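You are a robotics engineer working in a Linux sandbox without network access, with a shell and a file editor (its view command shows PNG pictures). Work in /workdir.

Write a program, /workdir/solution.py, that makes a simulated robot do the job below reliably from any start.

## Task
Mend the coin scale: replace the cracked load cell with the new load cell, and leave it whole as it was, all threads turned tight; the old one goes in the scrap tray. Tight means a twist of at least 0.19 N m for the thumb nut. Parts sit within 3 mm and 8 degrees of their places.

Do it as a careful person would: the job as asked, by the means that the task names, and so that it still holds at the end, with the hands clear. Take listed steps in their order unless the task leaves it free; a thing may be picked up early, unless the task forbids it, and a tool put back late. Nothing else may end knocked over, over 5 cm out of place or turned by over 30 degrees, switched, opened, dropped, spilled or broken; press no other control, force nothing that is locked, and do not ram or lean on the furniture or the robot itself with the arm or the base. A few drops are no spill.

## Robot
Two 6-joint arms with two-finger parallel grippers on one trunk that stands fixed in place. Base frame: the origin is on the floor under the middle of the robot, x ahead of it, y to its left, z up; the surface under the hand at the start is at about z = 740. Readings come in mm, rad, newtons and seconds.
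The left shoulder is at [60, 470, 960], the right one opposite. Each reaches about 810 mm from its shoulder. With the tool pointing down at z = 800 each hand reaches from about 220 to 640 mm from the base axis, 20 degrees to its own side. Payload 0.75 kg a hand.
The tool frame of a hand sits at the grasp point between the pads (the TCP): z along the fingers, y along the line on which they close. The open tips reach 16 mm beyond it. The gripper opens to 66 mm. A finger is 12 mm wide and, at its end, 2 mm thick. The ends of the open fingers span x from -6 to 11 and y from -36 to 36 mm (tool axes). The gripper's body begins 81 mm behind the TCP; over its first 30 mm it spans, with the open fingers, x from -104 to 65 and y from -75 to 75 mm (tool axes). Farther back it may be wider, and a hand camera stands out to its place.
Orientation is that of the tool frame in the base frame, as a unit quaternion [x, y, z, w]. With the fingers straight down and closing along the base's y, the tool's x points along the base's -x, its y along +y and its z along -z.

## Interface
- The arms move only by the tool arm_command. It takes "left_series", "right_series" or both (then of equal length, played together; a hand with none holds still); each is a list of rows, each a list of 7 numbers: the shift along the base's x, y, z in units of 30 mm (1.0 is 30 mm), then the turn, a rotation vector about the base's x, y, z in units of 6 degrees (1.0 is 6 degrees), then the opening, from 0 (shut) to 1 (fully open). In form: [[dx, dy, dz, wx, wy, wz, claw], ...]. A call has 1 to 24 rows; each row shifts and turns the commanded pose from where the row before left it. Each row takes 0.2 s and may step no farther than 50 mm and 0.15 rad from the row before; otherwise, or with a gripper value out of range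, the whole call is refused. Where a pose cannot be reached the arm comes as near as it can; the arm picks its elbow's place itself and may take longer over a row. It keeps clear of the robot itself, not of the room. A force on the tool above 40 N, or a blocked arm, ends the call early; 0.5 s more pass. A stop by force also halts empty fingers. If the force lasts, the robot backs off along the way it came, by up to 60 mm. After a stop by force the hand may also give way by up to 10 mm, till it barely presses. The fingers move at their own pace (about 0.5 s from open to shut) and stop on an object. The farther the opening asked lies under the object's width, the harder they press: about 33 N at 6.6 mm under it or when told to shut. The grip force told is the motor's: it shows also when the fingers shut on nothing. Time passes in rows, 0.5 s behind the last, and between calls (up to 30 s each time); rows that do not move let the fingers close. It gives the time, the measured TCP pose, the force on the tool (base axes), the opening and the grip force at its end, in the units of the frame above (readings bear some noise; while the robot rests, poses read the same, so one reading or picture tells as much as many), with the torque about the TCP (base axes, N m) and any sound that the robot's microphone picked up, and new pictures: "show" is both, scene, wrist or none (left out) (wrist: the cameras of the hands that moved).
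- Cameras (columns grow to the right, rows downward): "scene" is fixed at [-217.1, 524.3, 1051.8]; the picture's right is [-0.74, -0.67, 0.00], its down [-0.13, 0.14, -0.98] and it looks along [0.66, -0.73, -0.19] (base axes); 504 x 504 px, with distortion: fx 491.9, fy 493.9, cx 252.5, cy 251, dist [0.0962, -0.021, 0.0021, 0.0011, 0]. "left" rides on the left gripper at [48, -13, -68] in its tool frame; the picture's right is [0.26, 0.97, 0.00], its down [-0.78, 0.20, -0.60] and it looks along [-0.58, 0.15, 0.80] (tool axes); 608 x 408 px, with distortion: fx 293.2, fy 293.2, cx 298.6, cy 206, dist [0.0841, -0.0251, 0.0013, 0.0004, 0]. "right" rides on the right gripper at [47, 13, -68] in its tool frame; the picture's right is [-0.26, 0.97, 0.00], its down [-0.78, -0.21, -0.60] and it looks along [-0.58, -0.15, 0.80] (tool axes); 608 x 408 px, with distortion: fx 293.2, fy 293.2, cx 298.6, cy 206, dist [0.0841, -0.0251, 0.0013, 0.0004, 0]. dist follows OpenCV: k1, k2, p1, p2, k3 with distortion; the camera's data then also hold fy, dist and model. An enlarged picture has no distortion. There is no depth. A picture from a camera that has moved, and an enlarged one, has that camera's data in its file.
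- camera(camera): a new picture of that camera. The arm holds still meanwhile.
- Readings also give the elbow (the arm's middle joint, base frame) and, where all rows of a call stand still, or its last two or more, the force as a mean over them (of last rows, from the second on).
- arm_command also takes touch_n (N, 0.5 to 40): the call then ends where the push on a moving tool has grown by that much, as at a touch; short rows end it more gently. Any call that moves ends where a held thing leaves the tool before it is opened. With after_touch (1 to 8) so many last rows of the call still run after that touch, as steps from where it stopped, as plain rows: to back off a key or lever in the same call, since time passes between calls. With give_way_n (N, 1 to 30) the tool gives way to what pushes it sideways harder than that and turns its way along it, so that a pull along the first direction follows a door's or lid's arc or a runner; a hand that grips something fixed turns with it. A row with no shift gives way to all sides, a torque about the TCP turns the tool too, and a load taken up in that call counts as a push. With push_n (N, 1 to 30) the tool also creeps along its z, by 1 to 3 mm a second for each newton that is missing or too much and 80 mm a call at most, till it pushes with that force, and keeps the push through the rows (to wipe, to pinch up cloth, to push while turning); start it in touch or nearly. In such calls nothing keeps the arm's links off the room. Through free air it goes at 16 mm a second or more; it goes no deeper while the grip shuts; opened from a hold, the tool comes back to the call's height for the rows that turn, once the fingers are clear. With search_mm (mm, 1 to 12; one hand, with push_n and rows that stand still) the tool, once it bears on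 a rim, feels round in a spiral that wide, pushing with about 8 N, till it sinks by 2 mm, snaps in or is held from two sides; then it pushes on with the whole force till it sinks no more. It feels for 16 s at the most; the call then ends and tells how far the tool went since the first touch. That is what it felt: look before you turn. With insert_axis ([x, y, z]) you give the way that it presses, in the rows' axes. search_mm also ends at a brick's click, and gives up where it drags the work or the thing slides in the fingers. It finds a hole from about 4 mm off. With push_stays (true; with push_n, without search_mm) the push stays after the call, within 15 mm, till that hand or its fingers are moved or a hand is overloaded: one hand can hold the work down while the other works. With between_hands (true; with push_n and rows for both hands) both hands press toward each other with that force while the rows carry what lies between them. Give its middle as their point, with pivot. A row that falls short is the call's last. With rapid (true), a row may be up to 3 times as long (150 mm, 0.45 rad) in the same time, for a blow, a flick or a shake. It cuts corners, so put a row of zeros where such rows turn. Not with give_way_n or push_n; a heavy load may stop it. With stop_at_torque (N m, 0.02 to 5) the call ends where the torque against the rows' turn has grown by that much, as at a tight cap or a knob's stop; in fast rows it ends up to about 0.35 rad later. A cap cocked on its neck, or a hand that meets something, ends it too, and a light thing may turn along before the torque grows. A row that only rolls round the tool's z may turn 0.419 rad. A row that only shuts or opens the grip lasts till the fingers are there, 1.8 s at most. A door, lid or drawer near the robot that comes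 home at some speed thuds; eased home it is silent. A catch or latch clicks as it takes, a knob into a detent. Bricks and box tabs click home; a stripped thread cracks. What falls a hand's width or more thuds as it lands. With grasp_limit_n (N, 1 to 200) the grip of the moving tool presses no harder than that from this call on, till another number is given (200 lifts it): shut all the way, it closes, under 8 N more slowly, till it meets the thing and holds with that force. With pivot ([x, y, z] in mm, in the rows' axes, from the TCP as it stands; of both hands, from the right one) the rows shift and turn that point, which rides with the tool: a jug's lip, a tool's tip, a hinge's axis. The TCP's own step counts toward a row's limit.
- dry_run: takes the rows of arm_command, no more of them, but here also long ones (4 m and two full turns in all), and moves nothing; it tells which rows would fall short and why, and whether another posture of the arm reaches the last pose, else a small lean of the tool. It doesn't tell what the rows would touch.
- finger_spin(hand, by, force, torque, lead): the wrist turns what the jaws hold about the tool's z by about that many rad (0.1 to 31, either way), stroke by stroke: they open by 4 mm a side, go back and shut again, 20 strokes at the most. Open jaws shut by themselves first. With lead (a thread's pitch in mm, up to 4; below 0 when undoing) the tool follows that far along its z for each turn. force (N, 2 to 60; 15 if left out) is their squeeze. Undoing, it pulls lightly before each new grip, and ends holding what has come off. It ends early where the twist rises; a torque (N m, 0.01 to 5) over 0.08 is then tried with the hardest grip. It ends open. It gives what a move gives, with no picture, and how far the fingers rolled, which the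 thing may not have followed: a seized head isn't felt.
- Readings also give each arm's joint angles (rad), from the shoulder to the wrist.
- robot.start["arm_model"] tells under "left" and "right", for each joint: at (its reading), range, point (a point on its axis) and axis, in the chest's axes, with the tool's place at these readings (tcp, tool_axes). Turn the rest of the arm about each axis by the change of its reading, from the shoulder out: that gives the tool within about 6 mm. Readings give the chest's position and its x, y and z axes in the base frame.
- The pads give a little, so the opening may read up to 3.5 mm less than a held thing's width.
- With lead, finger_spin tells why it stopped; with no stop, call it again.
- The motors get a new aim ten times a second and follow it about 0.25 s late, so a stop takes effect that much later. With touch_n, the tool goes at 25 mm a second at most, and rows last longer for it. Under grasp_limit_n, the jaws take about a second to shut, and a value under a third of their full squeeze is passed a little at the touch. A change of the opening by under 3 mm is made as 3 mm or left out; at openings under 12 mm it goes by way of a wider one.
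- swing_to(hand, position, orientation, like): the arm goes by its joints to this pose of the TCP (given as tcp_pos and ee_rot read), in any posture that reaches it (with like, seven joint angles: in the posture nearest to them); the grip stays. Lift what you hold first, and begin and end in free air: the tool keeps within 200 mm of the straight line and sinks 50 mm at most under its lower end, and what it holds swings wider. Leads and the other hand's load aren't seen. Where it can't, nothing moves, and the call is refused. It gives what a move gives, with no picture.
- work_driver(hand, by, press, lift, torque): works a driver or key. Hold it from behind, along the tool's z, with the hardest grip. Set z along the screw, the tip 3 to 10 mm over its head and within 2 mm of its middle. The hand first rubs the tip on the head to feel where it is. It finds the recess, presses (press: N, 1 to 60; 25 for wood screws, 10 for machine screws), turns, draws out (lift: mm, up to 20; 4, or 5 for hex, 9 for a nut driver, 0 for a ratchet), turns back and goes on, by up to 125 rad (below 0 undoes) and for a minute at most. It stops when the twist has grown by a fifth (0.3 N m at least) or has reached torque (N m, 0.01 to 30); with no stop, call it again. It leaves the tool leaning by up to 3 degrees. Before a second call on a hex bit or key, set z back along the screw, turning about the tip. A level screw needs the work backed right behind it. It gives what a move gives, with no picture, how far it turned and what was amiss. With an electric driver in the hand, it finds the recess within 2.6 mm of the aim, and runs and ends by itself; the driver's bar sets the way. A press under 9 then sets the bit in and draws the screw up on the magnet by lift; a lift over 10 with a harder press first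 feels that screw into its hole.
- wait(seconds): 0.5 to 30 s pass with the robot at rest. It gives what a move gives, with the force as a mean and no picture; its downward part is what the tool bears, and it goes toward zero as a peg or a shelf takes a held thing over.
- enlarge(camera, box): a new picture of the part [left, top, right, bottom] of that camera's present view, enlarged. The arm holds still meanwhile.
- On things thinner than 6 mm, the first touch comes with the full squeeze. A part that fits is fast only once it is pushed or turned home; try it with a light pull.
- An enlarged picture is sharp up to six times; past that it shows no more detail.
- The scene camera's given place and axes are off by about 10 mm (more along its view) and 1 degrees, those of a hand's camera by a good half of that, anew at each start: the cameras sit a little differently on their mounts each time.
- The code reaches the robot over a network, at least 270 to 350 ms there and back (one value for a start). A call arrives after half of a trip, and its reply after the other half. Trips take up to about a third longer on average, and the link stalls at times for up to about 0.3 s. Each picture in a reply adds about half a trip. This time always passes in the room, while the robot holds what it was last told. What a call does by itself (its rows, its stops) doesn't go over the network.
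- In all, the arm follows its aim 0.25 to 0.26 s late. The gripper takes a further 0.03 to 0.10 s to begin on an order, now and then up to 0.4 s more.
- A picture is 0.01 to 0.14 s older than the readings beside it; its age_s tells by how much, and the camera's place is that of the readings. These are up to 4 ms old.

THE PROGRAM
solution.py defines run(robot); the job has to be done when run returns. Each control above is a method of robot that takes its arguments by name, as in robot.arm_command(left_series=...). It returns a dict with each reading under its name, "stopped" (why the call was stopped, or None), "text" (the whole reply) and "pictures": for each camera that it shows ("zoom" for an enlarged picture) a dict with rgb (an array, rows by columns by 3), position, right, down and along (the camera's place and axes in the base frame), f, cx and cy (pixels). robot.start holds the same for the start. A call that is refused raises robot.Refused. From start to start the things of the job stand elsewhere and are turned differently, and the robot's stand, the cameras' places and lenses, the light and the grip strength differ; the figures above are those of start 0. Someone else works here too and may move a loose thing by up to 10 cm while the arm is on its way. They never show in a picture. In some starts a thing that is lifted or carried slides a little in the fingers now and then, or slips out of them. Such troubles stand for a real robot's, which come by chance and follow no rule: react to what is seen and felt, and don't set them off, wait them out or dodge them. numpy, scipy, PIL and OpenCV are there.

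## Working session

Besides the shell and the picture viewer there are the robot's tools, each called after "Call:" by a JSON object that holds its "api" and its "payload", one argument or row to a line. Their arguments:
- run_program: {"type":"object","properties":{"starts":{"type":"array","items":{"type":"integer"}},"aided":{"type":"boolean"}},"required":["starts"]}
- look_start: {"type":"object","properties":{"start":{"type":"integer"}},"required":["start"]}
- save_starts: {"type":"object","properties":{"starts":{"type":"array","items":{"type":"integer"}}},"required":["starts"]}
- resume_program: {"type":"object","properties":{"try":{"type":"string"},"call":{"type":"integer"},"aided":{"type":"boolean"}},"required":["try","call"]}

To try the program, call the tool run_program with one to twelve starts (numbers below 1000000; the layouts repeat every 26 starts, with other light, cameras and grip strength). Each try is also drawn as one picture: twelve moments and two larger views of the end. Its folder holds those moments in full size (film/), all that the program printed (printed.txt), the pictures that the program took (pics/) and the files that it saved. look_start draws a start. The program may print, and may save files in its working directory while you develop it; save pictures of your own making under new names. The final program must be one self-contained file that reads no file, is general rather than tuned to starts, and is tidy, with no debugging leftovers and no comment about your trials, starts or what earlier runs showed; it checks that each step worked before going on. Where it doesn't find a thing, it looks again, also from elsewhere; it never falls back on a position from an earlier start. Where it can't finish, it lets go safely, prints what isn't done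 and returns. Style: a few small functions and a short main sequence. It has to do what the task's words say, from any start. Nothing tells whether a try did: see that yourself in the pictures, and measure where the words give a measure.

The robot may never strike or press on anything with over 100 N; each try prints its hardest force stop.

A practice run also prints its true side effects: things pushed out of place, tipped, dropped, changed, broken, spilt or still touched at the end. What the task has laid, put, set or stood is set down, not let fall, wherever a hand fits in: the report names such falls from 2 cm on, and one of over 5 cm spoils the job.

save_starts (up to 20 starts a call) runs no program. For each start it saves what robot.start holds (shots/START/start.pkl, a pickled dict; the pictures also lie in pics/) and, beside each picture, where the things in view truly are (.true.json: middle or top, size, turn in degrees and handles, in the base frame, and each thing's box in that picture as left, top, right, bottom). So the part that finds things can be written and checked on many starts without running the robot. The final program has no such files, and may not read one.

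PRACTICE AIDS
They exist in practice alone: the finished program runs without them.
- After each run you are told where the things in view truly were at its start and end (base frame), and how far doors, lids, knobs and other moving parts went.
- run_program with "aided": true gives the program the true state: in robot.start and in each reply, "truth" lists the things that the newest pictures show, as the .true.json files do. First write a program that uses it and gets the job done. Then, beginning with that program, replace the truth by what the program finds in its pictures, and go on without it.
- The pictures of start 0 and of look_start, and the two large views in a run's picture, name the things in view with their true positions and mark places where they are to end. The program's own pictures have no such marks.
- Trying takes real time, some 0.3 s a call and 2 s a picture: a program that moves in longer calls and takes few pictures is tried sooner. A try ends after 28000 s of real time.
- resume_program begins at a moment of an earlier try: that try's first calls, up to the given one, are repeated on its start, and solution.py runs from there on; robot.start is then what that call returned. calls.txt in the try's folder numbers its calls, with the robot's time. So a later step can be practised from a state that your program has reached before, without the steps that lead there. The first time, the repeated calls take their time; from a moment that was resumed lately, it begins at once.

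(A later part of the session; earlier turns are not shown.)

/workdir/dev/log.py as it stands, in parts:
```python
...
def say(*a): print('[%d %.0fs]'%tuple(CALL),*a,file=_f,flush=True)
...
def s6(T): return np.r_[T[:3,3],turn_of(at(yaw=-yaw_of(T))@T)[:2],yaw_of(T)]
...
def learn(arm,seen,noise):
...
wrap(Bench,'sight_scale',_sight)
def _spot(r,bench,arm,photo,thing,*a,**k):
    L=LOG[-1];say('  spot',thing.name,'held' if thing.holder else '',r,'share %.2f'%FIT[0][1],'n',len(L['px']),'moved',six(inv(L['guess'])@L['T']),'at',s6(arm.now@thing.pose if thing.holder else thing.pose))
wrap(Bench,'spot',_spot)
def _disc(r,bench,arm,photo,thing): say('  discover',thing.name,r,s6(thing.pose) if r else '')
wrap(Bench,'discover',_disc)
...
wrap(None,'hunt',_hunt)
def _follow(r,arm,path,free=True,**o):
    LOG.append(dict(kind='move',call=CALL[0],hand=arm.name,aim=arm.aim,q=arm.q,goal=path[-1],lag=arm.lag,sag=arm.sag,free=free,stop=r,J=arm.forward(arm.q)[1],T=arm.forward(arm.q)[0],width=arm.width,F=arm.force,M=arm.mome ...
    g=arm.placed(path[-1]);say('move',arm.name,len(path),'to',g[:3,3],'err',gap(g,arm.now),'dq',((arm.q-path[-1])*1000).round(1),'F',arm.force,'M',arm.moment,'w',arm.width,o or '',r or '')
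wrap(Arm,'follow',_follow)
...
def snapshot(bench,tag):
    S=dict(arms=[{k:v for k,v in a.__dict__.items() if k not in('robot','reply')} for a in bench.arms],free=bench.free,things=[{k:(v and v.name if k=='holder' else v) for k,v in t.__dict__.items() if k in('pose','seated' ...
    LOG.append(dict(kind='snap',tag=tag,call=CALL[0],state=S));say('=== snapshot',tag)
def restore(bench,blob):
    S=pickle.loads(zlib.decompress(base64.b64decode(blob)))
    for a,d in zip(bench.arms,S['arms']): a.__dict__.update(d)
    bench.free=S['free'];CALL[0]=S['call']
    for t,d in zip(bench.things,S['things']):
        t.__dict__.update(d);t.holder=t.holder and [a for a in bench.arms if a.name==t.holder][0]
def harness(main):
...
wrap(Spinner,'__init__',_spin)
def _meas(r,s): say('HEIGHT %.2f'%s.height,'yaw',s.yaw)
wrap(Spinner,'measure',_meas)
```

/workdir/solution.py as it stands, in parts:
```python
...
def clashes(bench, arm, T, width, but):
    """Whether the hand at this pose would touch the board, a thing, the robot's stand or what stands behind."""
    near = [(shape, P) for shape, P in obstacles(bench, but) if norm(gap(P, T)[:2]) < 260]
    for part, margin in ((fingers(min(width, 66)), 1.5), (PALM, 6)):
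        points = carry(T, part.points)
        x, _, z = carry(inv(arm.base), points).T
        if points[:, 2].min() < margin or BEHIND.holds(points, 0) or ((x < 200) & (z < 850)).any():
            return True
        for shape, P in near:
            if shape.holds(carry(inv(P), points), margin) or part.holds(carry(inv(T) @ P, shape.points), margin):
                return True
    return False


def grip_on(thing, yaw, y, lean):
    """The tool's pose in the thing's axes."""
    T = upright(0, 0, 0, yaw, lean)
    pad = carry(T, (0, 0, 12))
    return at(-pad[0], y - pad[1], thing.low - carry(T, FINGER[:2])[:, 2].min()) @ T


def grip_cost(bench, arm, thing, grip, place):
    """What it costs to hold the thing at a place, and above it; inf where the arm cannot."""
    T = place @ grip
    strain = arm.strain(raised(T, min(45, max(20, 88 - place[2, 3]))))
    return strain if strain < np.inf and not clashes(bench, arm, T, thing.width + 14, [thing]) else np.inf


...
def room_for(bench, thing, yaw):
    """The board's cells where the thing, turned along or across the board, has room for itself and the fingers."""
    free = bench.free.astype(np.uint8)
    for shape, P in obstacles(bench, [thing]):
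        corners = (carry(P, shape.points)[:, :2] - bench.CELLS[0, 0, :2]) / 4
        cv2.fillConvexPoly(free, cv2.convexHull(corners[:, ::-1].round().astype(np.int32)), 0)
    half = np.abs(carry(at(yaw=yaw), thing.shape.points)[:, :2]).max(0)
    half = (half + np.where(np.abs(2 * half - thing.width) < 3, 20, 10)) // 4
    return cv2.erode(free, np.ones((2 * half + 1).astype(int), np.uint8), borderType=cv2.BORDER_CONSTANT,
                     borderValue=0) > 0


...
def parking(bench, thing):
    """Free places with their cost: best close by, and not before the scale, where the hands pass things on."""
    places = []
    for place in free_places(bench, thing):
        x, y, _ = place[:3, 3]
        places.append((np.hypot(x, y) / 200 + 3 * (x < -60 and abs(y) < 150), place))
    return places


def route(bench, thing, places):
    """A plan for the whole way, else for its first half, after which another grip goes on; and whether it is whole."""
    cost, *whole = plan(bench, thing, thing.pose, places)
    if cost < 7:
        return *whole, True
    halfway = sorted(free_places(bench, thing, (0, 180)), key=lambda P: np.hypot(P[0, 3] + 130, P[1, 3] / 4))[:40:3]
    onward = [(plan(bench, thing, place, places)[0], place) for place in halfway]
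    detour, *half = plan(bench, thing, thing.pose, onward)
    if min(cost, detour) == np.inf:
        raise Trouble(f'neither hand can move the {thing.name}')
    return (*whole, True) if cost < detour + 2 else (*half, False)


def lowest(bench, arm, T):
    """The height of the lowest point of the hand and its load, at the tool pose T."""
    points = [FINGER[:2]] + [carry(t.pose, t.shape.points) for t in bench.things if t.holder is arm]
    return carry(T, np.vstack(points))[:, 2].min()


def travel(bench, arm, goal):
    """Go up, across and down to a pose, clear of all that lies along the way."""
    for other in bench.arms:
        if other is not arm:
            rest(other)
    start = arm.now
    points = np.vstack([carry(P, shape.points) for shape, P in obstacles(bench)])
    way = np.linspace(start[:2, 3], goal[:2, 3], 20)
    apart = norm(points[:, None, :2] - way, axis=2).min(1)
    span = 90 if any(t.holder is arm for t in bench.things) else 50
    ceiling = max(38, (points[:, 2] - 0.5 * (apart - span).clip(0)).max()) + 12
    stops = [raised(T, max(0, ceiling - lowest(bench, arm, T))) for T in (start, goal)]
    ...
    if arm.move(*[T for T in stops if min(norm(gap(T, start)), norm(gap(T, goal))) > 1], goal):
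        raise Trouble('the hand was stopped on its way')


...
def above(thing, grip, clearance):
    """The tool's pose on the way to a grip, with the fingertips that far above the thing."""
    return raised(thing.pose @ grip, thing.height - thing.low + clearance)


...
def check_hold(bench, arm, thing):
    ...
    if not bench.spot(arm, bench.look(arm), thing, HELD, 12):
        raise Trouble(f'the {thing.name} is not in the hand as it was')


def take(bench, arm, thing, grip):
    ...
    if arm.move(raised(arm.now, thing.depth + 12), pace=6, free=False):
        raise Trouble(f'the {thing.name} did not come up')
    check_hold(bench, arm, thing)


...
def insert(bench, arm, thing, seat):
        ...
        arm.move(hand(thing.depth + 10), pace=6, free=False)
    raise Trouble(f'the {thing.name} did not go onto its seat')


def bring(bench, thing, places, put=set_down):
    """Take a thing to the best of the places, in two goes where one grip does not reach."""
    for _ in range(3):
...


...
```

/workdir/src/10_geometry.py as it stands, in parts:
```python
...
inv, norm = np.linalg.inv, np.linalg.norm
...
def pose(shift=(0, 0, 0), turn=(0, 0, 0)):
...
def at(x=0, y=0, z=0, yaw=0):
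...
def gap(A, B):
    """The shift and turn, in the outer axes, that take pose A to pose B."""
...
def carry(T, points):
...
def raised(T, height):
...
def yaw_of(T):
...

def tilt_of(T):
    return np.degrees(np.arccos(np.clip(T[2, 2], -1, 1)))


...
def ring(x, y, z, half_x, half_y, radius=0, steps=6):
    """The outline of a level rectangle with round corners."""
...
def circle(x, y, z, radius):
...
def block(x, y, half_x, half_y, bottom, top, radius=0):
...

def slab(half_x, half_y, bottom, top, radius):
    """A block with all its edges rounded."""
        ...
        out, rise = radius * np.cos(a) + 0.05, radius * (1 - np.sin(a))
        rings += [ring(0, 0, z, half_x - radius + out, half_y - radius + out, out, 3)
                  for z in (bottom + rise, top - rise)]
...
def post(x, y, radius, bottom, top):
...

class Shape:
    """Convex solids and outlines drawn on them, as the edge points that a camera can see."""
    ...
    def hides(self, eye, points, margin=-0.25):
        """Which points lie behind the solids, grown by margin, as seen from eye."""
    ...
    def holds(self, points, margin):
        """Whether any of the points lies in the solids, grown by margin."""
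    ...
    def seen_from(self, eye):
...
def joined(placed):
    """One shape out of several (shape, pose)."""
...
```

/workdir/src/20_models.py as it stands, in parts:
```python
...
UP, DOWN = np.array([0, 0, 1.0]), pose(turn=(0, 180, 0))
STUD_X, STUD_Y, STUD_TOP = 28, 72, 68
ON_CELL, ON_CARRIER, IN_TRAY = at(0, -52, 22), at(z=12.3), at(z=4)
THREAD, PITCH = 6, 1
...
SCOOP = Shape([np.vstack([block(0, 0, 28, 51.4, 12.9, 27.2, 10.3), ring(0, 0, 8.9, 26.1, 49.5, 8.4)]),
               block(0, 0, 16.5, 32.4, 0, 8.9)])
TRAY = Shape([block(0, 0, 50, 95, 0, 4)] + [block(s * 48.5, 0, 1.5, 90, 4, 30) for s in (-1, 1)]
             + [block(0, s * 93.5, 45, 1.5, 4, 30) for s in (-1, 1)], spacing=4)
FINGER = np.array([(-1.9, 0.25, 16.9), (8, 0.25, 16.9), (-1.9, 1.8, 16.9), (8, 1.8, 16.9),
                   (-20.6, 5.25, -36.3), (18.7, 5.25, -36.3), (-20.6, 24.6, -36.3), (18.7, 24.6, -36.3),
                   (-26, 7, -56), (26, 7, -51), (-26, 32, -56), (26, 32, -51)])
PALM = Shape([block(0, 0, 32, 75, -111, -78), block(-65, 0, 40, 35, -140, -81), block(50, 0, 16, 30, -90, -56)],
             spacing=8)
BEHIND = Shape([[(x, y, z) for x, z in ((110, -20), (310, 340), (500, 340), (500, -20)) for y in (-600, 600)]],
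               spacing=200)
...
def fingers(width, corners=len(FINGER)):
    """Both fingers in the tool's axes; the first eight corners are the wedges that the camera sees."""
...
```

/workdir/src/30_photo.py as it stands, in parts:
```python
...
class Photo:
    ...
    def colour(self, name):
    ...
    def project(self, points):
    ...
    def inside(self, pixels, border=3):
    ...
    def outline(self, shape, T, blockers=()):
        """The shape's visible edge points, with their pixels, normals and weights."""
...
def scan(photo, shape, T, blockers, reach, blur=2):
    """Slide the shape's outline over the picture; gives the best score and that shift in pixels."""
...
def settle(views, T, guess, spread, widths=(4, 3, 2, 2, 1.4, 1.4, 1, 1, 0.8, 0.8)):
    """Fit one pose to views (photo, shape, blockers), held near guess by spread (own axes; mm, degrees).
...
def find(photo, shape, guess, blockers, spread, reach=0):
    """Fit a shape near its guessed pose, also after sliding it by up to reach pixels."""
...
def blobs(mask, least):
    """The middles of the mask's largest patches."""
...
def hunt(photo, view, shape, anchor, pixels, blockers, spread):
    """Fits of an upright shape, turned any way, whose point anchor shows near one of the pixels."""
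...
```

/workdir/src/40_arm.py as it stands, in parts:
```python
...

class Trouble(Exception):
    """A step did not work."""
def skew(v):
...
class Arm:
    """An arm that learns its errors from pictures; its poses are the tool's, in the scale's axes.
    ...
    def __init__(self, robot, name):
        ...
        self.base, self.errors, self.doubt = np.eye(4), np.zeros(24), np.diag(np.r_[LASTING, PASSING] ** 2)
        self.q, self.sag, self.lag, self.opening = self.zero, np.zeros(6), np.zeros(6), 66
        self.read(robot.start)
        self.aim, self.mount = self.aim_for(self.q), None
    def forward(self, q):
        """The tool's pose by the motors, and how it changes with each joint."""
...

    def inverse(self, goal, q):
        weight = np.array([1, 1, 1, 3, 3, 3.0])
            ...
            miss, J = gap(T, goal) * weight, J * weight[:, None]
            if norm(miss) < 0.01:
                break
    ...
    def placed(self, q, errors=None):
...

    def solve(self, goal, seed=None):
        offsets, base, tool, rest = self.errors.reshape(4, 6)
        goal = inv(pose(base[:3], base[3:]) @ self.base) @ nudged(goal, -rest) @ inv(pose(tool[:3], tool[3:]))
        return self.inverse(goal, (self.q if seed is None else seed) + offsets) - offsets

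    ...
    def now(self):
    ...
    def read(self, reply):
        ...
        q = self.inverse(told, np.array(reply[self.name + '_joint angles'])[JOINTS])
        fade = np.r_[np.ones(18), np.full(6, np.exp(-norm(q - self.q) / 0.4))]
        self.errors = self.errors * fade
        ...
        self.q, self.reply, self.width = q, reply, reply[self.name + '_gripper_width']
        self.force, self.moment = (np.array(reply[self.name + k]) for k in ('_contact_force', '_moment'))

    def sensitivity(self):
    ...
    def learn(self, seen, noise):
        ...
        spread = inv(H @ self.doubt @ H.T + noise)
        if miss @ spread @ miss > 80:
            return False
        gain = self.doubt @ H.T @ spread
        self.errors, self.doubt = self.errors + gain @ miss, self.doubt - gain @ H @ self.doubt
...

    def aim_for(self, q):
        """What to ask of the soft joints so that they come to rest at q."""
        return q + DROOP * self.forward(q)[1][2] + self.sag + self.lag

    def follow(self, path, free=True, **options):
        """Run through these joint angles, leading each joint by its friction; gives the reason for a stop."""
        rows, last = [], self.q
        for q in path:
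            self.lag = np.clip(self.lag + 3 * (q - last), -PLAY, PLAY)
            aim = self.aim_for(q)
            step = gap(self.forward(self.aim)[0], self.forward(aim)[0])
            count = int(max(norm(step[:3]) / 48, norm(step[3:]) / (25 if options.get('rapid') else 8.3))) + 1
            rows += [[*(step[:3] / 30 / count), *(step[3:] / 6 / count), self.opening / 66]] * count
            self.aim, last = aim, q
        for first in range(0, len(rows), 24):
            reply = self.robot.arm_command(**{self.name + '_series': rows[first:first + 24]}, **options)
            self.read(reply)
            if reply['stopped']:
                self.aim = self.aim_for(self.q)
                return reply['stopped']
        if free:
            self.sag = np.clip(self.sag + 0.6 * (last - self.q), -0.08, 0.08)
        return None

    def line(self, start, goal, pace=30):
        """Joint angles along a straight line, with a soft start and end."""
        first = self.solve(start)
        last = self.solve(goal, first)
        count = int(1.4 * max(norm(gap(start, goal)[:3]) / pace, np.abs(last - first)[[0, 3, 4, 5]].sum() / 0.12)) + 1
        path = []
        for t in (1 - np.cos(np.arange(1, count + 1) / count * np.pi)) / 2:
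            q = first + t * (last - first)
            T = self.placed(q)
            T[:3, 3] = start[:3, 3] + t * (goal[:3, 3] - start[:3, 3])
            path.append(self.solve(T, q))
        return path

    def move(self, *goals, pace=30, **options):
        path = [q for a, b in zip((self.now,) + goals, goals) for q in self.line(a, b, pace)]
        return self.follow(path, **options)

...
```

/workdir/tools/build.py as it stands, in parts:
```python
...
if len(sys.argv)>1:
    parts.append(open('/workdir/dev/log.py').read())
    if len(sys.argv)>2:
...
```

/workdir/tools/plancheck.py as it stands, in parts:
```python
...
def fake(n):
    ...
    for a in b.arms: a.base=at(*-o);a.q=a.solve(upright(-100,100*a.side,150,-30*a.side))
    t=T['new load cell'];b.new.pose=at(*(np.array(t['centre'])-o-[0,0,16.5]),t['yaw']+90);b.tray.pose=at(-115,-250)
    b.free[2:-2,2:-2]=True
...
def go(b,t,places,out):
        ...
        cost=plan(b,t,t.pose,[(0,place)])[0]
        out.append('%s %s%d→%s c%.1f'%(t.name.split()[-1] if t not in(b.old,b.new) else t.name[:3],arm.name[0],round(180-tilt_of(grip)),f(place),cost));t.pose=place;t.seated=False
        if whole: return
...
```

```bash
cd /workdir && rm -rf old/src_b && cp -r src old/src_b && python3 - <<'E'
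import re
def sub(f,a,b):
    s=open(f).read();assert s.count(a)==1,(f,a,s.count(a));open(f,'w').write(s.replace(a,b))
f='src/10_geometry.py'
sub(f,'''def slab(half_x, half_y, bottom, top, radius):''','''def slab(x, y, half_x, half_y, bottom, top, radius):''')
sub(f,'''ring(0, 0, z, half_x - radius''','''ring(x, y, z, half_x - radius''')
sub(f,'''class Shape:''','''def pin(x, y, radius, bottom, top):
    """A post with a round tip."""
    return np.vstack([post(x, y, radius, bottom, top - radius), circle(x, y, top - 0.4 * radius, 0.8 * radius),
                      circle(x, y, top, 0.3 * radius)])


class Shape:''')
sub(f,'''def tilt_of(T):''','''def levelled(T):
    return at(*T[:3, 3], yaw_of(T))


def tilt_of(T):''')
f='src/20_models.py'
s=open(f).read()
a=s.index('ON_CELL, ON');b=s.index('SCOOP = ')
s=s[:a]+'''ON_CELL, ON_CARRIER, IN_TRAY = at(0, -52, 22), at(z=11.9), at(z=4)
THREAD, PITCH = 6, 1

BASE = Shape([slab(0, 0, 68, 108.1, 3.3, 15.9, 3.8), slab(0, 71.9, 37.9, 21.9, 14, 28, 1.2),
              slab(-53.2, -33, 12.9, 64.9, 13, 24.6, 1.9), post(0, -25, 5.9, 15.9, 26.4)]
             + [block(s * 72.2, 0, 3.8, 64.5, 0, 4.4) for s in (-1, 1)]
             + [block(0, s * 112.4, 40.7, 3.6, 0, 4.4) for s in (-1, 1)]
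             + [post(s * STUD_X, STUD_Y, 2.9, 28, STUD_TOP) for s in (-1, 1)]
             + [pin(0, STUD_Y + s * 12, 3, 28, 38) for s in (-1, 1)],
             [(ring(-53.2, -0.9, 24.9, 7.6, 24.9, 1.5), UP), (ring(0, STUD_Y, 28, 5.9, 5.9), UP)], above=5)
CELL = Shape([block(0, 0, 10.9, 64.85, 0, 22), block(0, -52, 5, 5, 22, 32.5)],
             [(circle(0, y, 22, 3.6), UP) for y in (33, 57)]
             + [(ring(0, 0, 22, 8, 15), UP), (ring(0, -30, 22, 9, 13), UP)])
PLATE = Shape([block(0, 0, 38.85, 13.85, 0.25, 8.7)], [(circle(s * STUD_X, 0, 8.7, 4), UP) for s in (-1, 1)])
NUT = Shape([post(0, 0, 12.9, 4.6, 12.3), post(0, 0, 6.8, 0, 4.6)], [(circle(0, 0, 12.3, 3.4), UP)])
CARRIER = Shape([block(0, 0, 15, 29.95, 0, 18.6)])
'''+s[b:]
open(f,'w').write(s)

f='src/40_arm.py'
s=open(f).read()
a=s.index('PLAY =');b=s.index('class Trouble')
s=s[:a]+'''# By how much the soft joints yield to weight and to friction (rad; DROOP and DRAG for each mm of lever).
DROOP, DRAG = np.array([0, 5.3, 2.4, 0, 0, 0]) / 1e5, np.array([0, 2.5, 0.9, 0, 0, 0]) / 1e5
PLAY = np.array([5.2, 0, 3.4, 1.2, 0.3, 4.5]) / 1000
LASTING = np.r_[0.03, 0.015, 0.015, 0.05, 0.05, 0.05, 30, 30, 10, 0.4, 0.4, 5, 1.2, 1.2, 1.2, 0.4, 0.4, 0.4]
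PASSING = np.r_[1, 1, 1, 0.25, 0.25, 0.25]
# What a move heeds of a pose, and the joints it uses: a fine one aims the fingertips with shoulder and wrist alone.
WHOLE = np.diag([1, 1, 1, 3, 3, 3.0]), np.ones(6)
FINE = (np.array([[1, 0, 0, 0, -0.35, 0], [0, 1, 0, 0.35, 0, 0], [0, 0, 1, 0, 0, 0], [0, 0, 0, 0, 0, 1]]),
        np.array([0, 1, 0, 1, 1, 1]))


'''+s[b:]
s=s.replace('''        self.q, self.sag, self.lag, self.opening = self.zero, np.zeros(6), np.zeros(6), 66
''','''        self.q, self.opening = self.zero, 66
        self.sag, self.short, self.lag = np.zeros((3, 6))
''')
a=s.index('    def inverse');b=s.index('            if norm(miss) < 0.01')
s=s[:a]+'''    def inverse(self, goal, q, mode=WHOLE):
        heed, use = mode
        for _ in range(25):
            T, J = self.forward(q)
            miss, J = heed @ gap(T, goal), heed @ J * use
'''+s[b:]
s=s.replace('def solve(self, goal, seed=None):','def solve(self, goal, seed=None, mode=WHOLE):').replace('else seed) + offsets) - offsets','else seed) + offsets, mode) - offsets')
s=s.replace('np.exp(-norm(q - self.q) / 0.4))]','np.exp(-0.02 - norm(q - self.q) / 0.4))]')
s=s.replace('''        self.force, self.moment = (np.array(reply[self.name + k]) for k in ('_contact_force', '_moment'))
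''','''        self.force, self.moment = (np.array(reply[self.name + k]) for k in ('_contact_force', '_moment'))
''')
s=s.replace('''        if miss @ spread @ miss > 80:
            return False
''','''        if miss @ spread @ miss > 50:
            self.doubt[18:, 18:] += np.diag(4 * PASSING ** 2)
            return False
''')
a=s.index('    def aim_for')
s=s[:a]+'''    def aim_for(self, q):
        """What to ask of the soft joints so that they come to rest at q."""
        lever = self.forward(q)[1][2]
        return q + DROOP * lever + self.lag * (PLAY + DRAG * np.abs(lever)) + self.sag + self.short

    def rows_to(self, q):
        aim = self.aim_for(q)
        step = gap(self.forward(self.aim)[0], self.forward(aim)[0])
        count = int(max(norm(step[:3]) / 48, norm(step[3:]) / 25)) + 1
        self.aim = aim
        return [[*(step[:3] / 30 / count), *(step[3:] / 6 / count), self.opening / 66]] * count

    def follow(self, path, free=True, opening=None, **options):
        """Open or shut the fingers, then run through these joint angles; gives the reason for a stop.

        Each joint is led by its friction; one that is to stand still is eased to where friction holds it best."""
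        path, rows = np.array([self.q, *path]), []
        moves = (np.ptp(path, axis=0) > 0.001) & (opening is None)
        self.lag, self.short = self.lag * moves, self.short * moves
        if opening is not None:
            rows += self.rows_to(self.q)
            self.opening = min(opening, 66)
            rows += self.rows_to(self.q)
        for step, q in zip(np.diff(path, axis=0), path[1:]):
            self.lag, self.short = np.clip(self.lag + step / 0.002, -1, 1), self.short * np.exp(-np.abs(step) / 0.012)
            rows += self.rows_to(q)
        for part in np.array_split(np.array(rows), (len(rows) + 23) // 24):
            rapid = {'rapid': True} if norm(part[:, 3:6], axis=1).max() > 1.4 else {}
            reply = self.robot.arm_command(**{self.name + '_series': part.tolist()}, **rapid, **options)
            self.read(reply)
            if reply['stopped']:
                way = np.linspace(path[:-1], path[1:] , 20).reshape(-1, 6) if len(path) > 1 else path
                self.aim = self.aim_for(way[norm(way - self.q, axis=1).argmin()])
                return reply['stopped']
        if free:
            missed = (self.short + path[-1] - self.q) * (np.abs(self.lag) > 0.5)
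            self.sag, self.short = np.clip(self.sag + 0.2 * missed, -0.08, 0.08), 0.8 * missed
        return None

    def line(self, start, goal, pace=30):
        """Joint angles along a straight line, with a soft start and end."""
        first = self.solve(start)
        last = self.solve(goal, first)
        turns = np.abs(last - first) @ [1, 0, 0, 1, 1, 0.4]
        count, path = int(1.4 * max(norm(gap(start, goal)[:3]) / pace, turns / 0.12)) + 1, []
        for t in (1 - np.cos(np.arange(1, count + 1) / count * np.pi)) / 2:
            q = first + t * (last - first)
            T = self.placed(q)
            T[:3, 3] = start[:3, 3] + t * (goal[:3, 3] - start[:3, 3])
            path.append(self.solve(T, q))
        return path

    def move(self, *goals, pace=30, **options):
        path = [q for a, b in zip((self.now,) + goals, goals) for q in self.line(a, b, pace)]
        return self.follow(path, **options)

    def creep(self, *goals, **options):
        """Make a fine step to each of the poses."""
        return self.follow([self.solve(goal, mode=FINE) for goal in goals], **options)

    def trim(self, goal, within=1.0, height=2.0):
        """Creep up on a pose in free air, sideways to within that much; tells whether it was there already."""
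        for count in range(3):
            miss = FINE[0] @ gap(self.now, goal)
            fits = abs(miss[2]) < height
            if fits and norm(miss * [1, 1, 0, 0.8]) < within:
                return count == 0
            self.creep(raised(goal, -miss[2] * fits))
        return False

    def open(self, width):
        self.follow([], free=False, opening=width)
'''
s=s.replace('path[1:] , 20','path[1:], 20')
open(f,'w').write(s)
E
cat > src/50_bench.py <<'E'
# ---------------------------------------------------------------- what lies on the bench

# How far a fit may stray from what is expected (mm, degrees): in the tool's axes for HELD, else in the thing's.
HELD, SLID, ON_STUD = (2.5, 0.4, 2.5, 0.6, 2, 0.6), (10, 0.5, 10, 1, 15, 1), (0.4, 0.4, 4, 0.5, 0.5, 0.1)
LYING, PROPPED, SEATED = (8, 8, 2, 0.5, 0.5, 8), (8, 8, 3, 3, 0.7, 8), (0.8, 0.8, 1.5, 0.7, 0.5, 1.2)


class Thing:
    """A loose thing; its pose is in the scale's axes, or in the tool's while an arm holds it.

    It is gripped across its width, with the tips at the height low, at one of its holds (cost, yaw, y).
    It slides by depth onto its seat."""

    def __init__(self, name, shape, colour, mark, width=0, holds=(), low=0, depth=0, seat=None):
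        self.name, self.shape, self.colour, self.mark = name, shape, colour, mark
        self.width, self.holds, self.low, self.depth = width, holds, low, depth
        self.seat, self.pose, self.seated, self.lost = seat, seat, seat is not None, seat is None
        self.holder, self.height = None, shape.points[:, 2].max()

    def looks_right(self, photo, T, blockers):
        """Whether the thing's mark has its colour in the picture, as far as it shows."""
        points = carry(T, self.mark)
        pixels = photo.project(points)
        u, v = pixels[photo.inside(pixels) & ~hidden(points, blockers)].round().astype(int).T
        return len(u) < 4 or photo.colour(self.colour)[v, u].mean() > 0.35

    def squared(self):
        """Its pose in the hand, put right so that it lies flat against both pads."""
        across = self.pose[1, :3] * [1, 1, 0]
        if self.shape is not NUT:
            across = across * (np.abs(across) == np.abs(across).max())
        turn = np.degrees(np.cross(self.pose[:3, :3] @ across / norm(across), (0, 1, 0)))
        T = pose(turn=turn) @ self.pose
        return pose((0, -T[1, 3], 0)) @ T


def hidden(points, blockers):
    """Which points, in the camera's axes, lie behind one of the blockers."""
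    behind = points[:, 2] < 20
    for shape, T, margin in blockers:
        behind |= shape.hides(inv(T)[:3, 3], carry(inv(T), points), margin)
    return behind


def upright(x, y, z, yaw=0, lean=0):
    """A tool pose whose camera looks along yaw, with the fingers leaning that way."""
    return at(x, y, z, yaw) @ pose(turn=(0, -lean, 0)) @ DOWN


class Bench:
    CELLS = np.stack(np.meshgrid(np.arange(-188, 100, 4.0), np.arange(-368, 370, 4.0), [0], indexing='ij'), -1)[:, :, 0]

    def __init__(self, robot):
        self.arms = [Arm(robot, 'left'), Arm(robot, 'right')]
        self.free = np.zeros(self.CELLS.shape[:2], bool)
        cell = 22, [(0, -90, 22), (0.4, 90, 22), (0.7, -90, 8), (1.1, 90, 8)], 5, 10
        self.old = Thing('cracked load cell', CELL, 'grey', ring(0, 45, 22, 8, 5, 3), *cell, at(0, 27, 28))
        self.new = Thing('new load cell', CELL, 'green', ring(0, -30, 22, 7.5, 11.5, 6), *cell)
        self.plate = Thing('clamp plate', PLATE, 'blue', ring(0, 0, 9, 12, 10, 8), 28, [(0, 0, 0), (0, 180, 0)],
                           2.5, 18, at(0, STUD_Y, 50))
        self.nuts = [Thing('thumb nut', NUT, 'brass', circle(0, 0, 12.4, 9), 26, [(0, a, 0) for a in range(0, 360, 30)],
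                           3.5, 3, at(x, STUD_Y, 59)) for x in (-STUD_X, STUD_X)]
        self.carrier = Thing('scoop carrier', CARRIER, 'black', ring(0, 0, 19, 10, 24, 9), 30,
                             [(0, 90, 0), (0, -90, 0)], 5, 11, self.old.seat @ ON_CELL)
        self.scoop = Thing('coin scoop', SCOOP, 'grey', ring(0, 0, 24, 14, 30, 12), 56, [(0, 90, -20), (0, -90, 20)],
                           13, 8, self.carrier.seat @ ON_CARRIER)
        self.tray = Thing('scrap tray', TRAY, 'red', ring(0, 0, 28, 36, 80, 30))
        self.things = [self.old, self.new, self.plate, *self.nuts, self.carrier, self.scoop, self.tray]

    def lying(self, but=()):
        return [t for t in self.things if not t.lost and not t.holder and t not in but]

    def load(self, arm):
        return [t for t in self.things if t.holder is arm]

    def blockers(self, arm, but=()):
        """What may hide things from this arm's camera, the scale's base aside."""
        view = arm.view
        return ([(fingers(round(arm.width)), arm.mount, 1.0)]
                + [(t.shape, arm.mount @ t.pose, 1.5) for t in self.load(arm) if t not in but]
                + [(t.shape, view @ t.pose, 0.3) for t in self.lying(but)])

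    def scale(self):
        return joined([(BASE, np.eye(4))] + [(t.shape, t.pose) for t in self.things if t.seated])

    def sight_scale(self, arm, photo, start=None):
        """Correct the arm's errors by the scale as the picture shows it."""
        lever, H = np.eye(6), arm.sensitivity()
        lever[:3, 3:] = -np.radians(skew(arm.now[:3, 3]))
        doubt = np.sqrt(np.diag(inv(lever) @ H @ arm.doubt @ H.T @ inv(lever).T))
        T, share, cover = find(photo, self.scale(), arm.view if start is None else start,
                               self.blockers(arm, [t for t in self.things if t.seated]),
                               3 * doubt + [2, 2, 2, 0.5, 0.5, 0.5], 8 + 6 * norm(doubt[:3]))
        noise = 9 * lever @ cover @ lever.T + np.diag(np.square([0.1, 0.1, 0.1, 0.05, 0.05, 0.05]))
        return share > 0.5 and arm.learn(inv(T) @ arm.mount, noise)

    def jolt(self, by):
        """Allow for the board having been pushed by about that much."""
        for arm in self.arms:
            arm.doubt[[6, 7, 11], [6, 7, 11]] += np.square([by, by, by / 4])

    def chart(self, arm, photo):
        """Note which of the board's cells the picture shows bare."""
        points = carry(arm.view, self.CELLS.reshape(-1, 3))
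        pixels = photo.project(points)
        index = np.flatnonzero(photo.inside(pixels) & (points[:, 2] > 0.4 * norm(points, axis=1)) & (points[:, 2] < 400))
        u, v = pixels[index].round().astype(int).T
        shown = ~photo.cover(self.blockers(arm) + [(BASE, arm.view, 0)])[v, u]
        self.free.flat[index[shown]] = photo.colour('board')[v, u][shown]

    def look(self, arm):
        photo = arm.photo()
        self.sight_scale(arm, photo)
        self.chart(arm, photo)
        return photo

    def spot(self, arm, photo, thing, guess, spread, reach=0):
        """Fit a thing near its guessed pose; tells whether it is there."""
        frame, own = (arm.mount, guess) if thing.holder else (arm.view @ guess, np.eye(4))
        blockers = self.blockers(arm, [thing]) + [(BASE, arm.view, -1)]
        T, share, _ = find(photo, joined([(thing.shape, own)]), frame, blockers, spread, reach)
        if share < 0.5 or not thing.looks_right(photo, T @ own, blockers):
            return False
        thing.pose = inv(arm.mount if thing.holder else arm.view) @ T @ own
        return True

    def spot_lying(self, arm, photo, thing):
        """Fit a thing where it was last known to lie; one that is not there counts as lost."""
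        guess, spread = (thing.pose, PROPPED) if thing is self.new else (levelled(thing.pose), LYING)
        thing.lost = not self.spot(arm, photo, thing, guess, spread, 30)
        if thing.lost:
            raise Trouble(f'the {thing.name} is not where it was')

    def discover(self, arm, photo, thing):
        """Look for a lost thing anywhere in the picture."""
        blockers = self.blockers(arm) + [(BASE, arm.view, -1)]
        pixels = blobs(photo.colour(thing.colour) & ~photo.cover(blockers), 40)
        anchor = thing.mark.mean(0)
        for T, share, _ in hunt(photo, arm.view, thing.shape, anchor, pixels, blockers, (20, 20, 5, 3, 1, 15)):
            whole = len(photo.outline(thing.shape, T, blockers)[0]) / len(thing.shape.seen_from(inv(T)[:3, 3]))
            if share > 0.55 and whole > 0.7 and thing.looks_right(photo, T, blockers):
                thing.pose, thing.lost = inv(arm.view) @ T, False
                return


# ---------------------------------------------------------------- getting to know the bench

def rest(arm):
    """Take the hand up and out of the other one's way."""
    goal = arm.base @ upright(270, 450 * arm.side, 970, -30 * arm.side)
    if norm(gap(arm.now, goal)[:3]) > 60:
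        arm.move(raised(arm.now, max(0, 130 - arm.now[2, 3])), goal, pace=40)


def calibrate_camera(arm):
    """Find the camera's true place on the hand from the fingers in its pictures."""
    views = []
    for width in (15, 40, 66):
        arm.open(width)
        photo = arm.photo()
        views.append((photo, fingers(arm.width, 8), ()))
    told, fits = inv(photo.told) @ arm.forward(arm.q)[0], []
    for depth in range(-24, 25, 6):
        T = at(z=depth) @ told
        shift = scan(*views[-1][:2], T, (), 60, 3)[1]
        T = pose(np.r_[shift * (97 + depth) / photo.focus, 0]) @ T
        fits.append(settle(views, T, told, (6, 6, 6, 0.5, 0.5, 0.5), (8, 6, 4, 3, 2, 2, 1.4, 1, 1)))
    T, share, _ = max(fits, key=lambda fit: fit[1])
    if share > 0.5:
        arm.mount = T
    return share > 0.5


def find_scale(bench, arm):
    """Look for the scale by its blue plate, and move the arm's axes to it."""
    photo = arm.photo()
    blockers = [(fingers(66), arm.mount, 1.0)]
    pixels = blobs(photo.colour('blue') & ~photo.cover(blockers), 25)
    for T, share, _ in hunt(photo, arm.view, bench.scale(), (0, STUD_Y, 57), pixels, blockers, (30, 30, 30, 6, 6, 10))[:1]:
        if share > 0.6:
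            found = inv(arm.view) @ T
            arm.base = inv(at(*found[:2, 3], 0, yaw_of(found))) @ arm.base
            return bench.sight_scale(arm, photo, T)
    return False


def get_bearings(bench, arm):
    calibrated = False
    for x, y, yaw in ((370, 120, -40), (390, 20, 0), (370, 200, -10), (400, 40, -70), (300, 100, -20)):
        arm.move(arm.base @ upright(x, y * arm.side, 970, yaw * arm.side, 5))
        calibrated = calibrated or calibrate_camera(arm)
        if calibrated and find_scale(bench, arm):
            return
    raise Trouble(f'the {arm.name} camera did not find the scale')


def viewpoints(arm):
    """Poses from which this arm's camera sees its side of the board."""
    poses = [upright(x, y * arm.side, z, yaw * arm.side, lean) for x, y, z, yaw, lean in (
        (-120, 20, 190, 0, -10), (-60, 90, 150, -60, 10), (10, 200, 180, -100, -10), (-30, 230, 220, -30, -10),
        (-140, 220, 230, 0, -10))]
    return [T for T in poses if arm.strain(T) < np.inf]


def survey(bench):
    """Let each arm learn its errors, chart the board, and find the new cell and the tray."""
    for arm in bench.arms:
        arm.base = at(z=-749)
        rest(arm)
    for arm in bench.arms[::-1]:
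        get_bearings(bench, arm)
        for T in viewpoints(arm):
            arm.move(T)
            photo = bench.look(arm)
            for thing in (bench.new, bench.tray):
                if thing.lost:
                    bench.discover(arm, photo, thing)
        rest(arm)
E
cat > src/60_skills.py <<'E'
# ---------------------------------------------------------------- planning a grip and a way

LEANS = (0, 8, -8, 16, -16, 24, -24, 30, -30)


def obstacles(bench, but=()):
    return [(BASE, np.eye(4))] + [(t.shape, t.pose) for t in bench.lying(but)]


def clashes(bench, arm, T, width, but):
    """Whether the hand at this pose would touch the board, a thing, the robot's stand or what stands behind."""
    near = [(shape, P) for shape, P in obstacles(bench, but) if norm(gap(P, T)[:2]) < 260]
    for part, margin in ((fingers(min(width, 66)), 1.5), (PALM, 6)):
        points = carry(T, part.points)
        x, _, z = carry(inv(arm.base), points).T
        if points[:, 2].min() < min(margin, 0) or BEHIND.holds(points, 0) or ((x < 200) & (z < 850)).any():
            return True
        for shape, P in near:
            if shape.holds(carry(inv(P), points), margin) or part.holds(carry(inv(T) @ P, shape.points), margin):
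                return True
    return False


def grip_on(thing, yaw, y, lean):
    """The tool's pose in the thing's axes."""
    T = upright(0, 0, 0, yaw, lean)
    pad = carry(T, (0, 0, 12))
    return at(-pad[0], y - pad[1], thing.low - carry(T, FINGER[:2])[:, 2].min()) @ T


def grip_cost(bench, arm, thing, grip, place):
    """What it costs to hold the thing at a place, and above it; inf where the arm cannot."""
    T = place @ grip
    strain = arm.strain(raised(T, min(45, max(20, 88 - place[2, 3]))))
    return strain if strain < np.inf and not clashes(bench, arm, T, thing.width + 14, [thing]) else np.inf


def best_place(bench, arm, thing, grip, places, limit=np.inf):
    """The cheapest (cost, pose) of the places, given alike, for this grip; its cost has to stay under limit."""
    best = np.inf, None
    for extra, place in sorted(places, key=lambda p: p[0]):
        if extra >= min(limit, best[0]):
            break
        best = min(best, (extra + grip_cost(bench, arm, thing, grip, place), place), key=lambda p: p[0])
    return best


def plan(bench, thing, start, places):
    """The best (cost, arm, grip, place) to take a thing from start to one of the places."""
    best, least = (np.inf, None, None, None), min((cost for cost, _ in places), default=np.inf)
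    for lean, arm, (cost, yaw, y) in product(LEANS, bench.arms, thing.holds):
        grip, cost = grip_on(thing, yaw, y, lean), cost + abs(lean) / 10
        if cost + least < best[0]:
            cost += grip_cost(bench, arm, thing, grip, start)
        if cost + least < best[0]:
            extra, place = best_place(bench, arm, thing, grip, places, best[0] - cost)
            best = min(best, (cost + extra, arm, grip, place), key=lambda p: p[0])
    return best


def room_for(bench, thing, yaw):
    """The board's cells where the thing, turned along or across the board, has room for itself and the fingers."""
    free = bench.free.astype(np.uint8)
    for shape, P in obstacles(bench, [thing]):
        corners = (carry(P, shape.points)[:, :2] - bench.CELLS[0, 0, :2]) / 4
        cv2.fillConvexPoly(free, cv2.convexHull(corners[:, ::-1].round().astype(np.int32)), 0)
    half = np.abs(carry(at(yaw=yaw), thing.shape.points)[:, :2]).max(0)
    half = (half + np.where(np.abs(2 * half - thing.width) < 3, 20, 10)) // 4
    return cv2.erode(free, np.ones((2 * half + 1).astype(int), np.uint8), borderType=cv2.BORDER_CONSTANT,
                     borderValue=0) > 0


def free_places(bench, thing, yaws=(0,)):
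    return [at(*point, yaw) for yaw in yaws for point in bench.CELLS[::3, ::3][room_for(bench, thing, yaw)[::3, ::3]]]


def parking(bench, thing, yaws=(0,)):
    """Free places with their cost: best close by, and not before the scale, where the hands pass things on."""
    places = []
    for place in free_places(bench, thing, yaws):
        x, y, _ = place[:3, 3]
        places.append((np.hypot(x, y) / 200 + 3 * (x < -60 and abs(y) < 150), place))
    return places


def route(bench, thing, places):
    """A plan for the whole way, else for its first half, after which another grip goes on; and whether it is whole."""
    cost, *whole = plan(bench, thing, thing.pose, places)
    if cost < 7:
        return *whole, True
    halfway = sorted(free_places(bench, thing, (0, 180)), key=lambda P: np.hypot(P[0, 3] + 130, P[1, 3] / 4))[:40:3]
    onward = [(plan(bench, thing, place, places)[0], place) for place in halfway]
    detour, *half = plan(bench, thing, thing.pose, onward)
    if min(cost, detour) == np.inf:
        raise Trouble(f'neither hand can move the {thing.name}')
    return (*whole, True) if cost < detour + 2 else (*half, False)


def lowest(bench, arm, T):
    """The height of the lowest point of the hand and its load, at the tool pose T."""
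    points = [FINGER[:2]] + [carry(t.pose, t.shape.points) for t in bench.load(arm)]
    return carry(T, np.vstack(points))[:, 2].min()


def travel(bench, arm, goal):
    """Go up, across and down to a pose, clear of all that lies along the way."""
    for other in bench.arms:
        if other is not arm:
            rest(other)
    start = arm.now
    points = np.vstack([carry(P, shape.points) for shape, P in obstacles(bench)])
    way = np.linspace(start[:2, 3], goal[:2, 3], 20)
    apart = norm(points[:, None, :2] - way, axis=2).min(1)
    span = 90 if bench.load(arm) else 50
    ceiling = max(38, (points[:, 2] - 0.5 * (apart - span).clip(0)).max()) + 12
    stops = [raised(T, max(0, ceiling - lowest(bench, arm, T))) for T in (start, goal)]
    if norm(gap(start, goal)[:2]) < 15 and norm(gap(start, goal)[3:]) < 10:
        stops = []
    if arm.move(*[T for T in stops if min(norm(gap(T, start)), norm(gap(T, goal))) > 1], goal):
        raise Trouble('the hand was stopped on its way')


# ---------------------------------------------------------------- taking and setting down

def above(thing, grip, clearance):
    """The tool's pose on the way to a grip, with the fingertips that far above the thing."""
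    return raised(thing.pose @ grip, thing.height - thing.low + clearance)


def reach_for(bench, arm, thing, grip, spot):
    """Bring the open fingers round a thing, which spot finds anew in each picture."""
    arm.opening = min(66, thing.width + 14)
    travel(bench, arm, above(thing, grip, 16))
    for clearance in (5, None):
        spot(bench.look(arm))
        goal = above(thing, grip, clearance) if clearance else thing.pose @ grip
        arm.move(goal, pace=12)
        arm.trim(goal, 1.5 if clearance else 1.2, 3 if clearance else 1.5)


def check_grip(arm, thing):
    if abs(arm.width - thing.width + 0.6) > 2.5:
        raise Trouble(f'the fingers do not hold the {thing.name}')


def check_hold(bench, arm, thing):
    """See how the thing sits in the fingers now; gives the picture."""
    check_grip(arm, thing)
    photo = bench.look(arm)
    if not any(bench.spot(arm, photo, thing, thing.squared(), *leeway) for leeway in ((HELD, 12), (SLID, 50))):
        raise Trouble(f'the {thing.name} is not in the hand as it was')
    return photo


def lift(bench, arm, thing):
    """Draw the gripped thing straight up, off whatever it sits on."""
    check_grip(arm, thing)
    thing.pose, thing.holder, thing.seated = inv(arm.now) @ thing.pose, arm, False
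    if arm.move(raised(arm.now, thing.depth + 12), pace=6, free=False):
        raise Trouble(f'the {thing.name} did not come up')
    check_hold(bench, arm, thing)


def take(bench, arm, thing, grip):
    reach_for(bench, arm, thing, grip, lambda photo: thing.seated or bench.spot_lying(arm, photo, thing))
    arm.open(0)
    lift(bench, arm, thing)


def release(bench, arm, thing):
    """Let go and back off; gives a picture from there."""
    thing.pose, thing.holder = arm.now @ thing.pose, None
    arm.move(raised(arm.now, thing.height - thing.low + 14), pace=15, opening=thing.width + 12)
    return bench.look(arm)


def hover(bench, arm, thing, place, height):
    travel(bench, arm, raised(place, height) @ inv(thing.pose))
    return check_hold(bench, arm, thing)


def lower(bench, arm, thing, place):
    arm.move(raised(place, 8) @ inv(thing.pose), raised(place, -2.5) @ inv(thing.pose), pace=12, free=False)
    check_grip(arm, thing)
    bench.spot_lying(arm, release(bench, arm, thing), thing)


def set_down(bench, arm, thing, place):
    hover(bench, arm, thing, place, 42)
    i, j = ((carry(place, thing.shape.points)[:, :2] - bench.CELLS[0, 0, :2]) / 4).round().astype(int).T
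    if bench.free[i, j].mean() < 0.8:
        raise Trouble(f'the place for the {thing.name} is taken')
    lower(bench, arm, thing, place)


def park(bench, arm, thing, yaws=(0, 180, 90, -90)):
    """Set a held thing down on a free place."""
    place = best_place(bench, arm, thing, inv(thing.pose), parking(bench, thing, yaws))[1]
    if place is None:
        raise Trouble(f'there is no room for the {thing.name}')
    set_down(bench, arm, thing, place)


def lay_in_tray(bench, arm, thing, place):
    within = inv(bench.tray.pose) @ place
    bench.spot_lying(arm, hover(bench, arm, thing, place, 42), bench.tray)
    place = levelled(bench.tray.pose) @ within
    arm.move(raised(place, 42) @ inv(thing.pose))
    lower(bench, arm, thing, place)


def bring(bench, thing, places, put=set_down):
    """Take a thing to the best of the places, in two goes where one grip does not reach."""
    for _ in range(3):
        arm, grip, place, whole = route(bench, thing, places)
        take(bench, arm, thing, grip)
        if whole:
            return put(bench, arm, thing, place)
        set_down(bench, arm, thing, place)
    raise Trouble(f'the {thing.name} did not get to its place')


# ---------------------------------------------------------------- fitting a thing on its pins, studs or peg

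def height_over(bench, arm, thing, seat):
    check_hold(bench, arm, thing)
    return gap(seat, arm.now @ thing.pose)[2]


def align(bench, arm, thing, seat):
    """Bring a held thing just above the start of its way down onto its seat."""
    arm.move(raised(seat, thing.depth + 4) @ inv(thing.pose), pace=6)
    for _ in range(4):
        check_hold(bench, arm, thing)
        if arm.trim(raised(seat, thing.depth + 4) @ inv(thing.pose), 0.6):
            return


def engage(bench, arm, thing, seat):
    """Press the thing lightly on, and rub it round where it does not drop in; tells whether it has."""
    start = arm.now
    down = height_over(bench, arm, thing, seat) - thing.depth + 5
    arm.creep(*[raised(start, -down * t) for t in (0.3, 0.6, 0.8, 1)], free=False)
    for radius in (2, 4):
        if height_over(bench, arm, thing, seat) < thing.depth - 1.7:
            return True
        spiral = [at(r * np.cos(a), r * np.sin(a), -down) @ start
                  for r, a in zip(np.r_[np.linspace(radius / 2, radius, 15), 0], np.arange(16) * 0.85)]
        arm.creep(*spiral, free=False)
    return height_over(bench, arm, thing, seat) < thing.depth - 1.7


def insert(bench, arm, thing, seat):
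    hover(bench, arm, thing, seat, thing.depth + 14)
    for _ in range(4):
        align(bench, arm, thing, seat)
        if engage(bench, arm, thing, seat):
            for _ in range(3):
                left = gap(seat, arm.now @ thing.pose)[2]
                if left < 1 and _ or thing.shape is NUT:
                    return
                arm.move(raised(arm.now, -left - 3), pace=4, free=False)
                check_hold(bench, arm, thing)
        bench.jolt(0.5)
        arm.move(raised(arm.now, thing.depth + 12 - gap(seat, arm.now @ thing.pose)[2]), pace=6, free=False)
        check_hold(bench, arm, thing)
    raise Trouble(f'the {thing.name} did not go onto its seat')


def seat_on(bench, arm, thing, seat):
    insert(bench, arm, thing, seat)
    photo = release(bench, arm, thing)
    thing.seated = bench.spot(arm, photo, thing, seat, SEATED) and norm(gap(seat, thing.pose) / [2.5, 2.5, 2, 4, 4, 3]) < 1
    if not thing.seated:
        bench.spot_lying(arm, photo, thing)
        raise Trouble(f'the {thing.name} does not sit right')
E
cat > src/70_nuts.py <<'E'
# ---------------------------------------------------------------- turning the nuts

TIGHT = 0.3


class Spinner:
    """Turns a nut on its stud, stroke by stroke, with the arm and the lean that allow the longest strokes."""

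    def __init__(self, bench, nut):
        self.bench, self.nut, self.yaw, best = bench, nut, None, -np.inf
        for lean, arm in product((0, 8, 14, 20, 26), bench.arms):
            grip = grip_on(nut, 0, 0, lean)
            if best < 330 - 3 * lean:
                fine = ''.join('01'[int(grip_cost(bench, arm, nut, grip, nut.seat @ at(yaw=yaw)) < 2.5)]
                               for yaw in range(0, 360, 10)) * 2
                run = max(fine.split('0'), key=len)
                span = min(10 * len(run) - 10, 320)
                if span >= 40 and span - 3 * lean > best:
                    best, self.arm, self.grip, self.span, self.lean = span - 3 * lean, arm, grip, span, lean
                    self.middle = 10 * fine.index(run) + 5 * len(run) - 5
        if best == -np.inf:
            raise Trouble('neither hand can turn the thumb nut')

    @property
    def height(self):
        return self.nut.pose[2, 3] - self.nut.seat[2, 3]

    def hand(self, yaw):
        return self.nut.seat @ at(0, 0, self.height, yaw) @ self.grip

    def swing(self, angle, step, down=0, **options):
        """Turn the hand about the stud, in steps of that many degrees; gives the reason for a stop."""
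        arm, path = self.arm, [self.arm.q]
        off = gap(self.hand(self.yaw), arm.now)[2]
        for t in np.linspace(0, 1, int(abs(angle) / step) + 2)[1:]:
            goal = raised(self.hand(self.yaw + t * angle), off - down * min(1, 4 * t))
            path.append(arm.solve(goal, path[-1], WHOLE if self.lean else FINE))
        stop = arm.follow(path[1:], free=False, **options)
        done = norm(np.array(path) - arm.q, axis=1).argmin() / (len(path) - 1)
        self.yaw += done * angle
        self.yaw += yaw_of(arm.now @ inv(self.hand(self.yaw)))
        self.bench.jolt(0.4)
        return stop

    def spot(self, photo):
        """See how high the nut stands over its seat; tells whether it is on its stud."""
        if not self.bench.spot(self.arm, photo, self.nut, self.nut.pose, ON_STUD):
            return False
        self.nut.pose = raised(self.nut.seat, self.height)
        return True

    def measure(self, photo):
        self.nut.lost = not self.spot(photo)
        if self.nut.lost:
            raise Trouble('the thumb nut is not on its stud')

    def regrip(self, sense):
        """Bring the open fingers round the nut at the start of a stroke; sense is 1 to undo and -1 to do up."""
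        start = self.middle - sense * self.span / 2
        if self.yaw is None:
            self.nut.pose, self.nut.seated = raised(self.nut.seat, self.height), False
            reach_for(self.bench, self.arm, self.nut, at(yaw=start) @ self.grip, self.measure)
        else:
            self.swing(start - self.yaw, 12 if self.lean else 24, opening=self.nut.width + 12)
            self.measure(self.bench.look(self.arm))
            self.arm.trim(self.hand(start), 1.3, 1.8)
        self.yaw = start

    def undo(self):
        """Turn the nut off its thread and lift it off the stud."""
        turns = self.height / PITCH
        for _ in range(4 + 3600 // self.span):
            self.regrip(1)
            if turns < THREAD - 0.5:
                turns = np.clip(turns, self.height / PITCH - 0.7, self.height / PITCH + 0.7)
            end = self.yaw + min(self.span, 360 * (THREAD + 0.6 - turns))
            turns += (end - self.yaw) / 360
            if self.height < 0.5:
                self.swing(30, 5, opening=0)
            self.swing(end - self.yaw, 9 if self.lean else 24, 1.5 * (turns > THREAD - 0.5),
                       opening=0 if self.arm.opening else None)
            check_grip(self.arm, self.nut)
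            if turns > THREAD - 0.4 and (not self.spot(self.bench.look(self.arm)) or turns > THREAD + 0.5
                                         or self.height > THREAD + 1.3):
                self.nut.pose = self.nut.pose @ at(yaw=self.yaw)
                return lift(self.bench, self.arm, self.nut)
        raise Trouble('the thumb nut did not come undone')

    def put_on(self):
        """Fetch the nut, set it on its stud and start it on the thread with the same grip."""
        bench, arm, nut = self.bench, self.arm, self.nut
        self.yaw = self.middle + self.span / 2
        places = [(abs(turn) / 200, at(*nut.pose[:3, 3], self.yaw - turn)) for turn in range(-40, 320, 20)]
        if best_place(bench, arm, nut, self.grip, places)[1] is None:
            bring(bench, nut, [best_place(bench, arm, nut, self.grip, parking(bench, nut, [self.middle]))])
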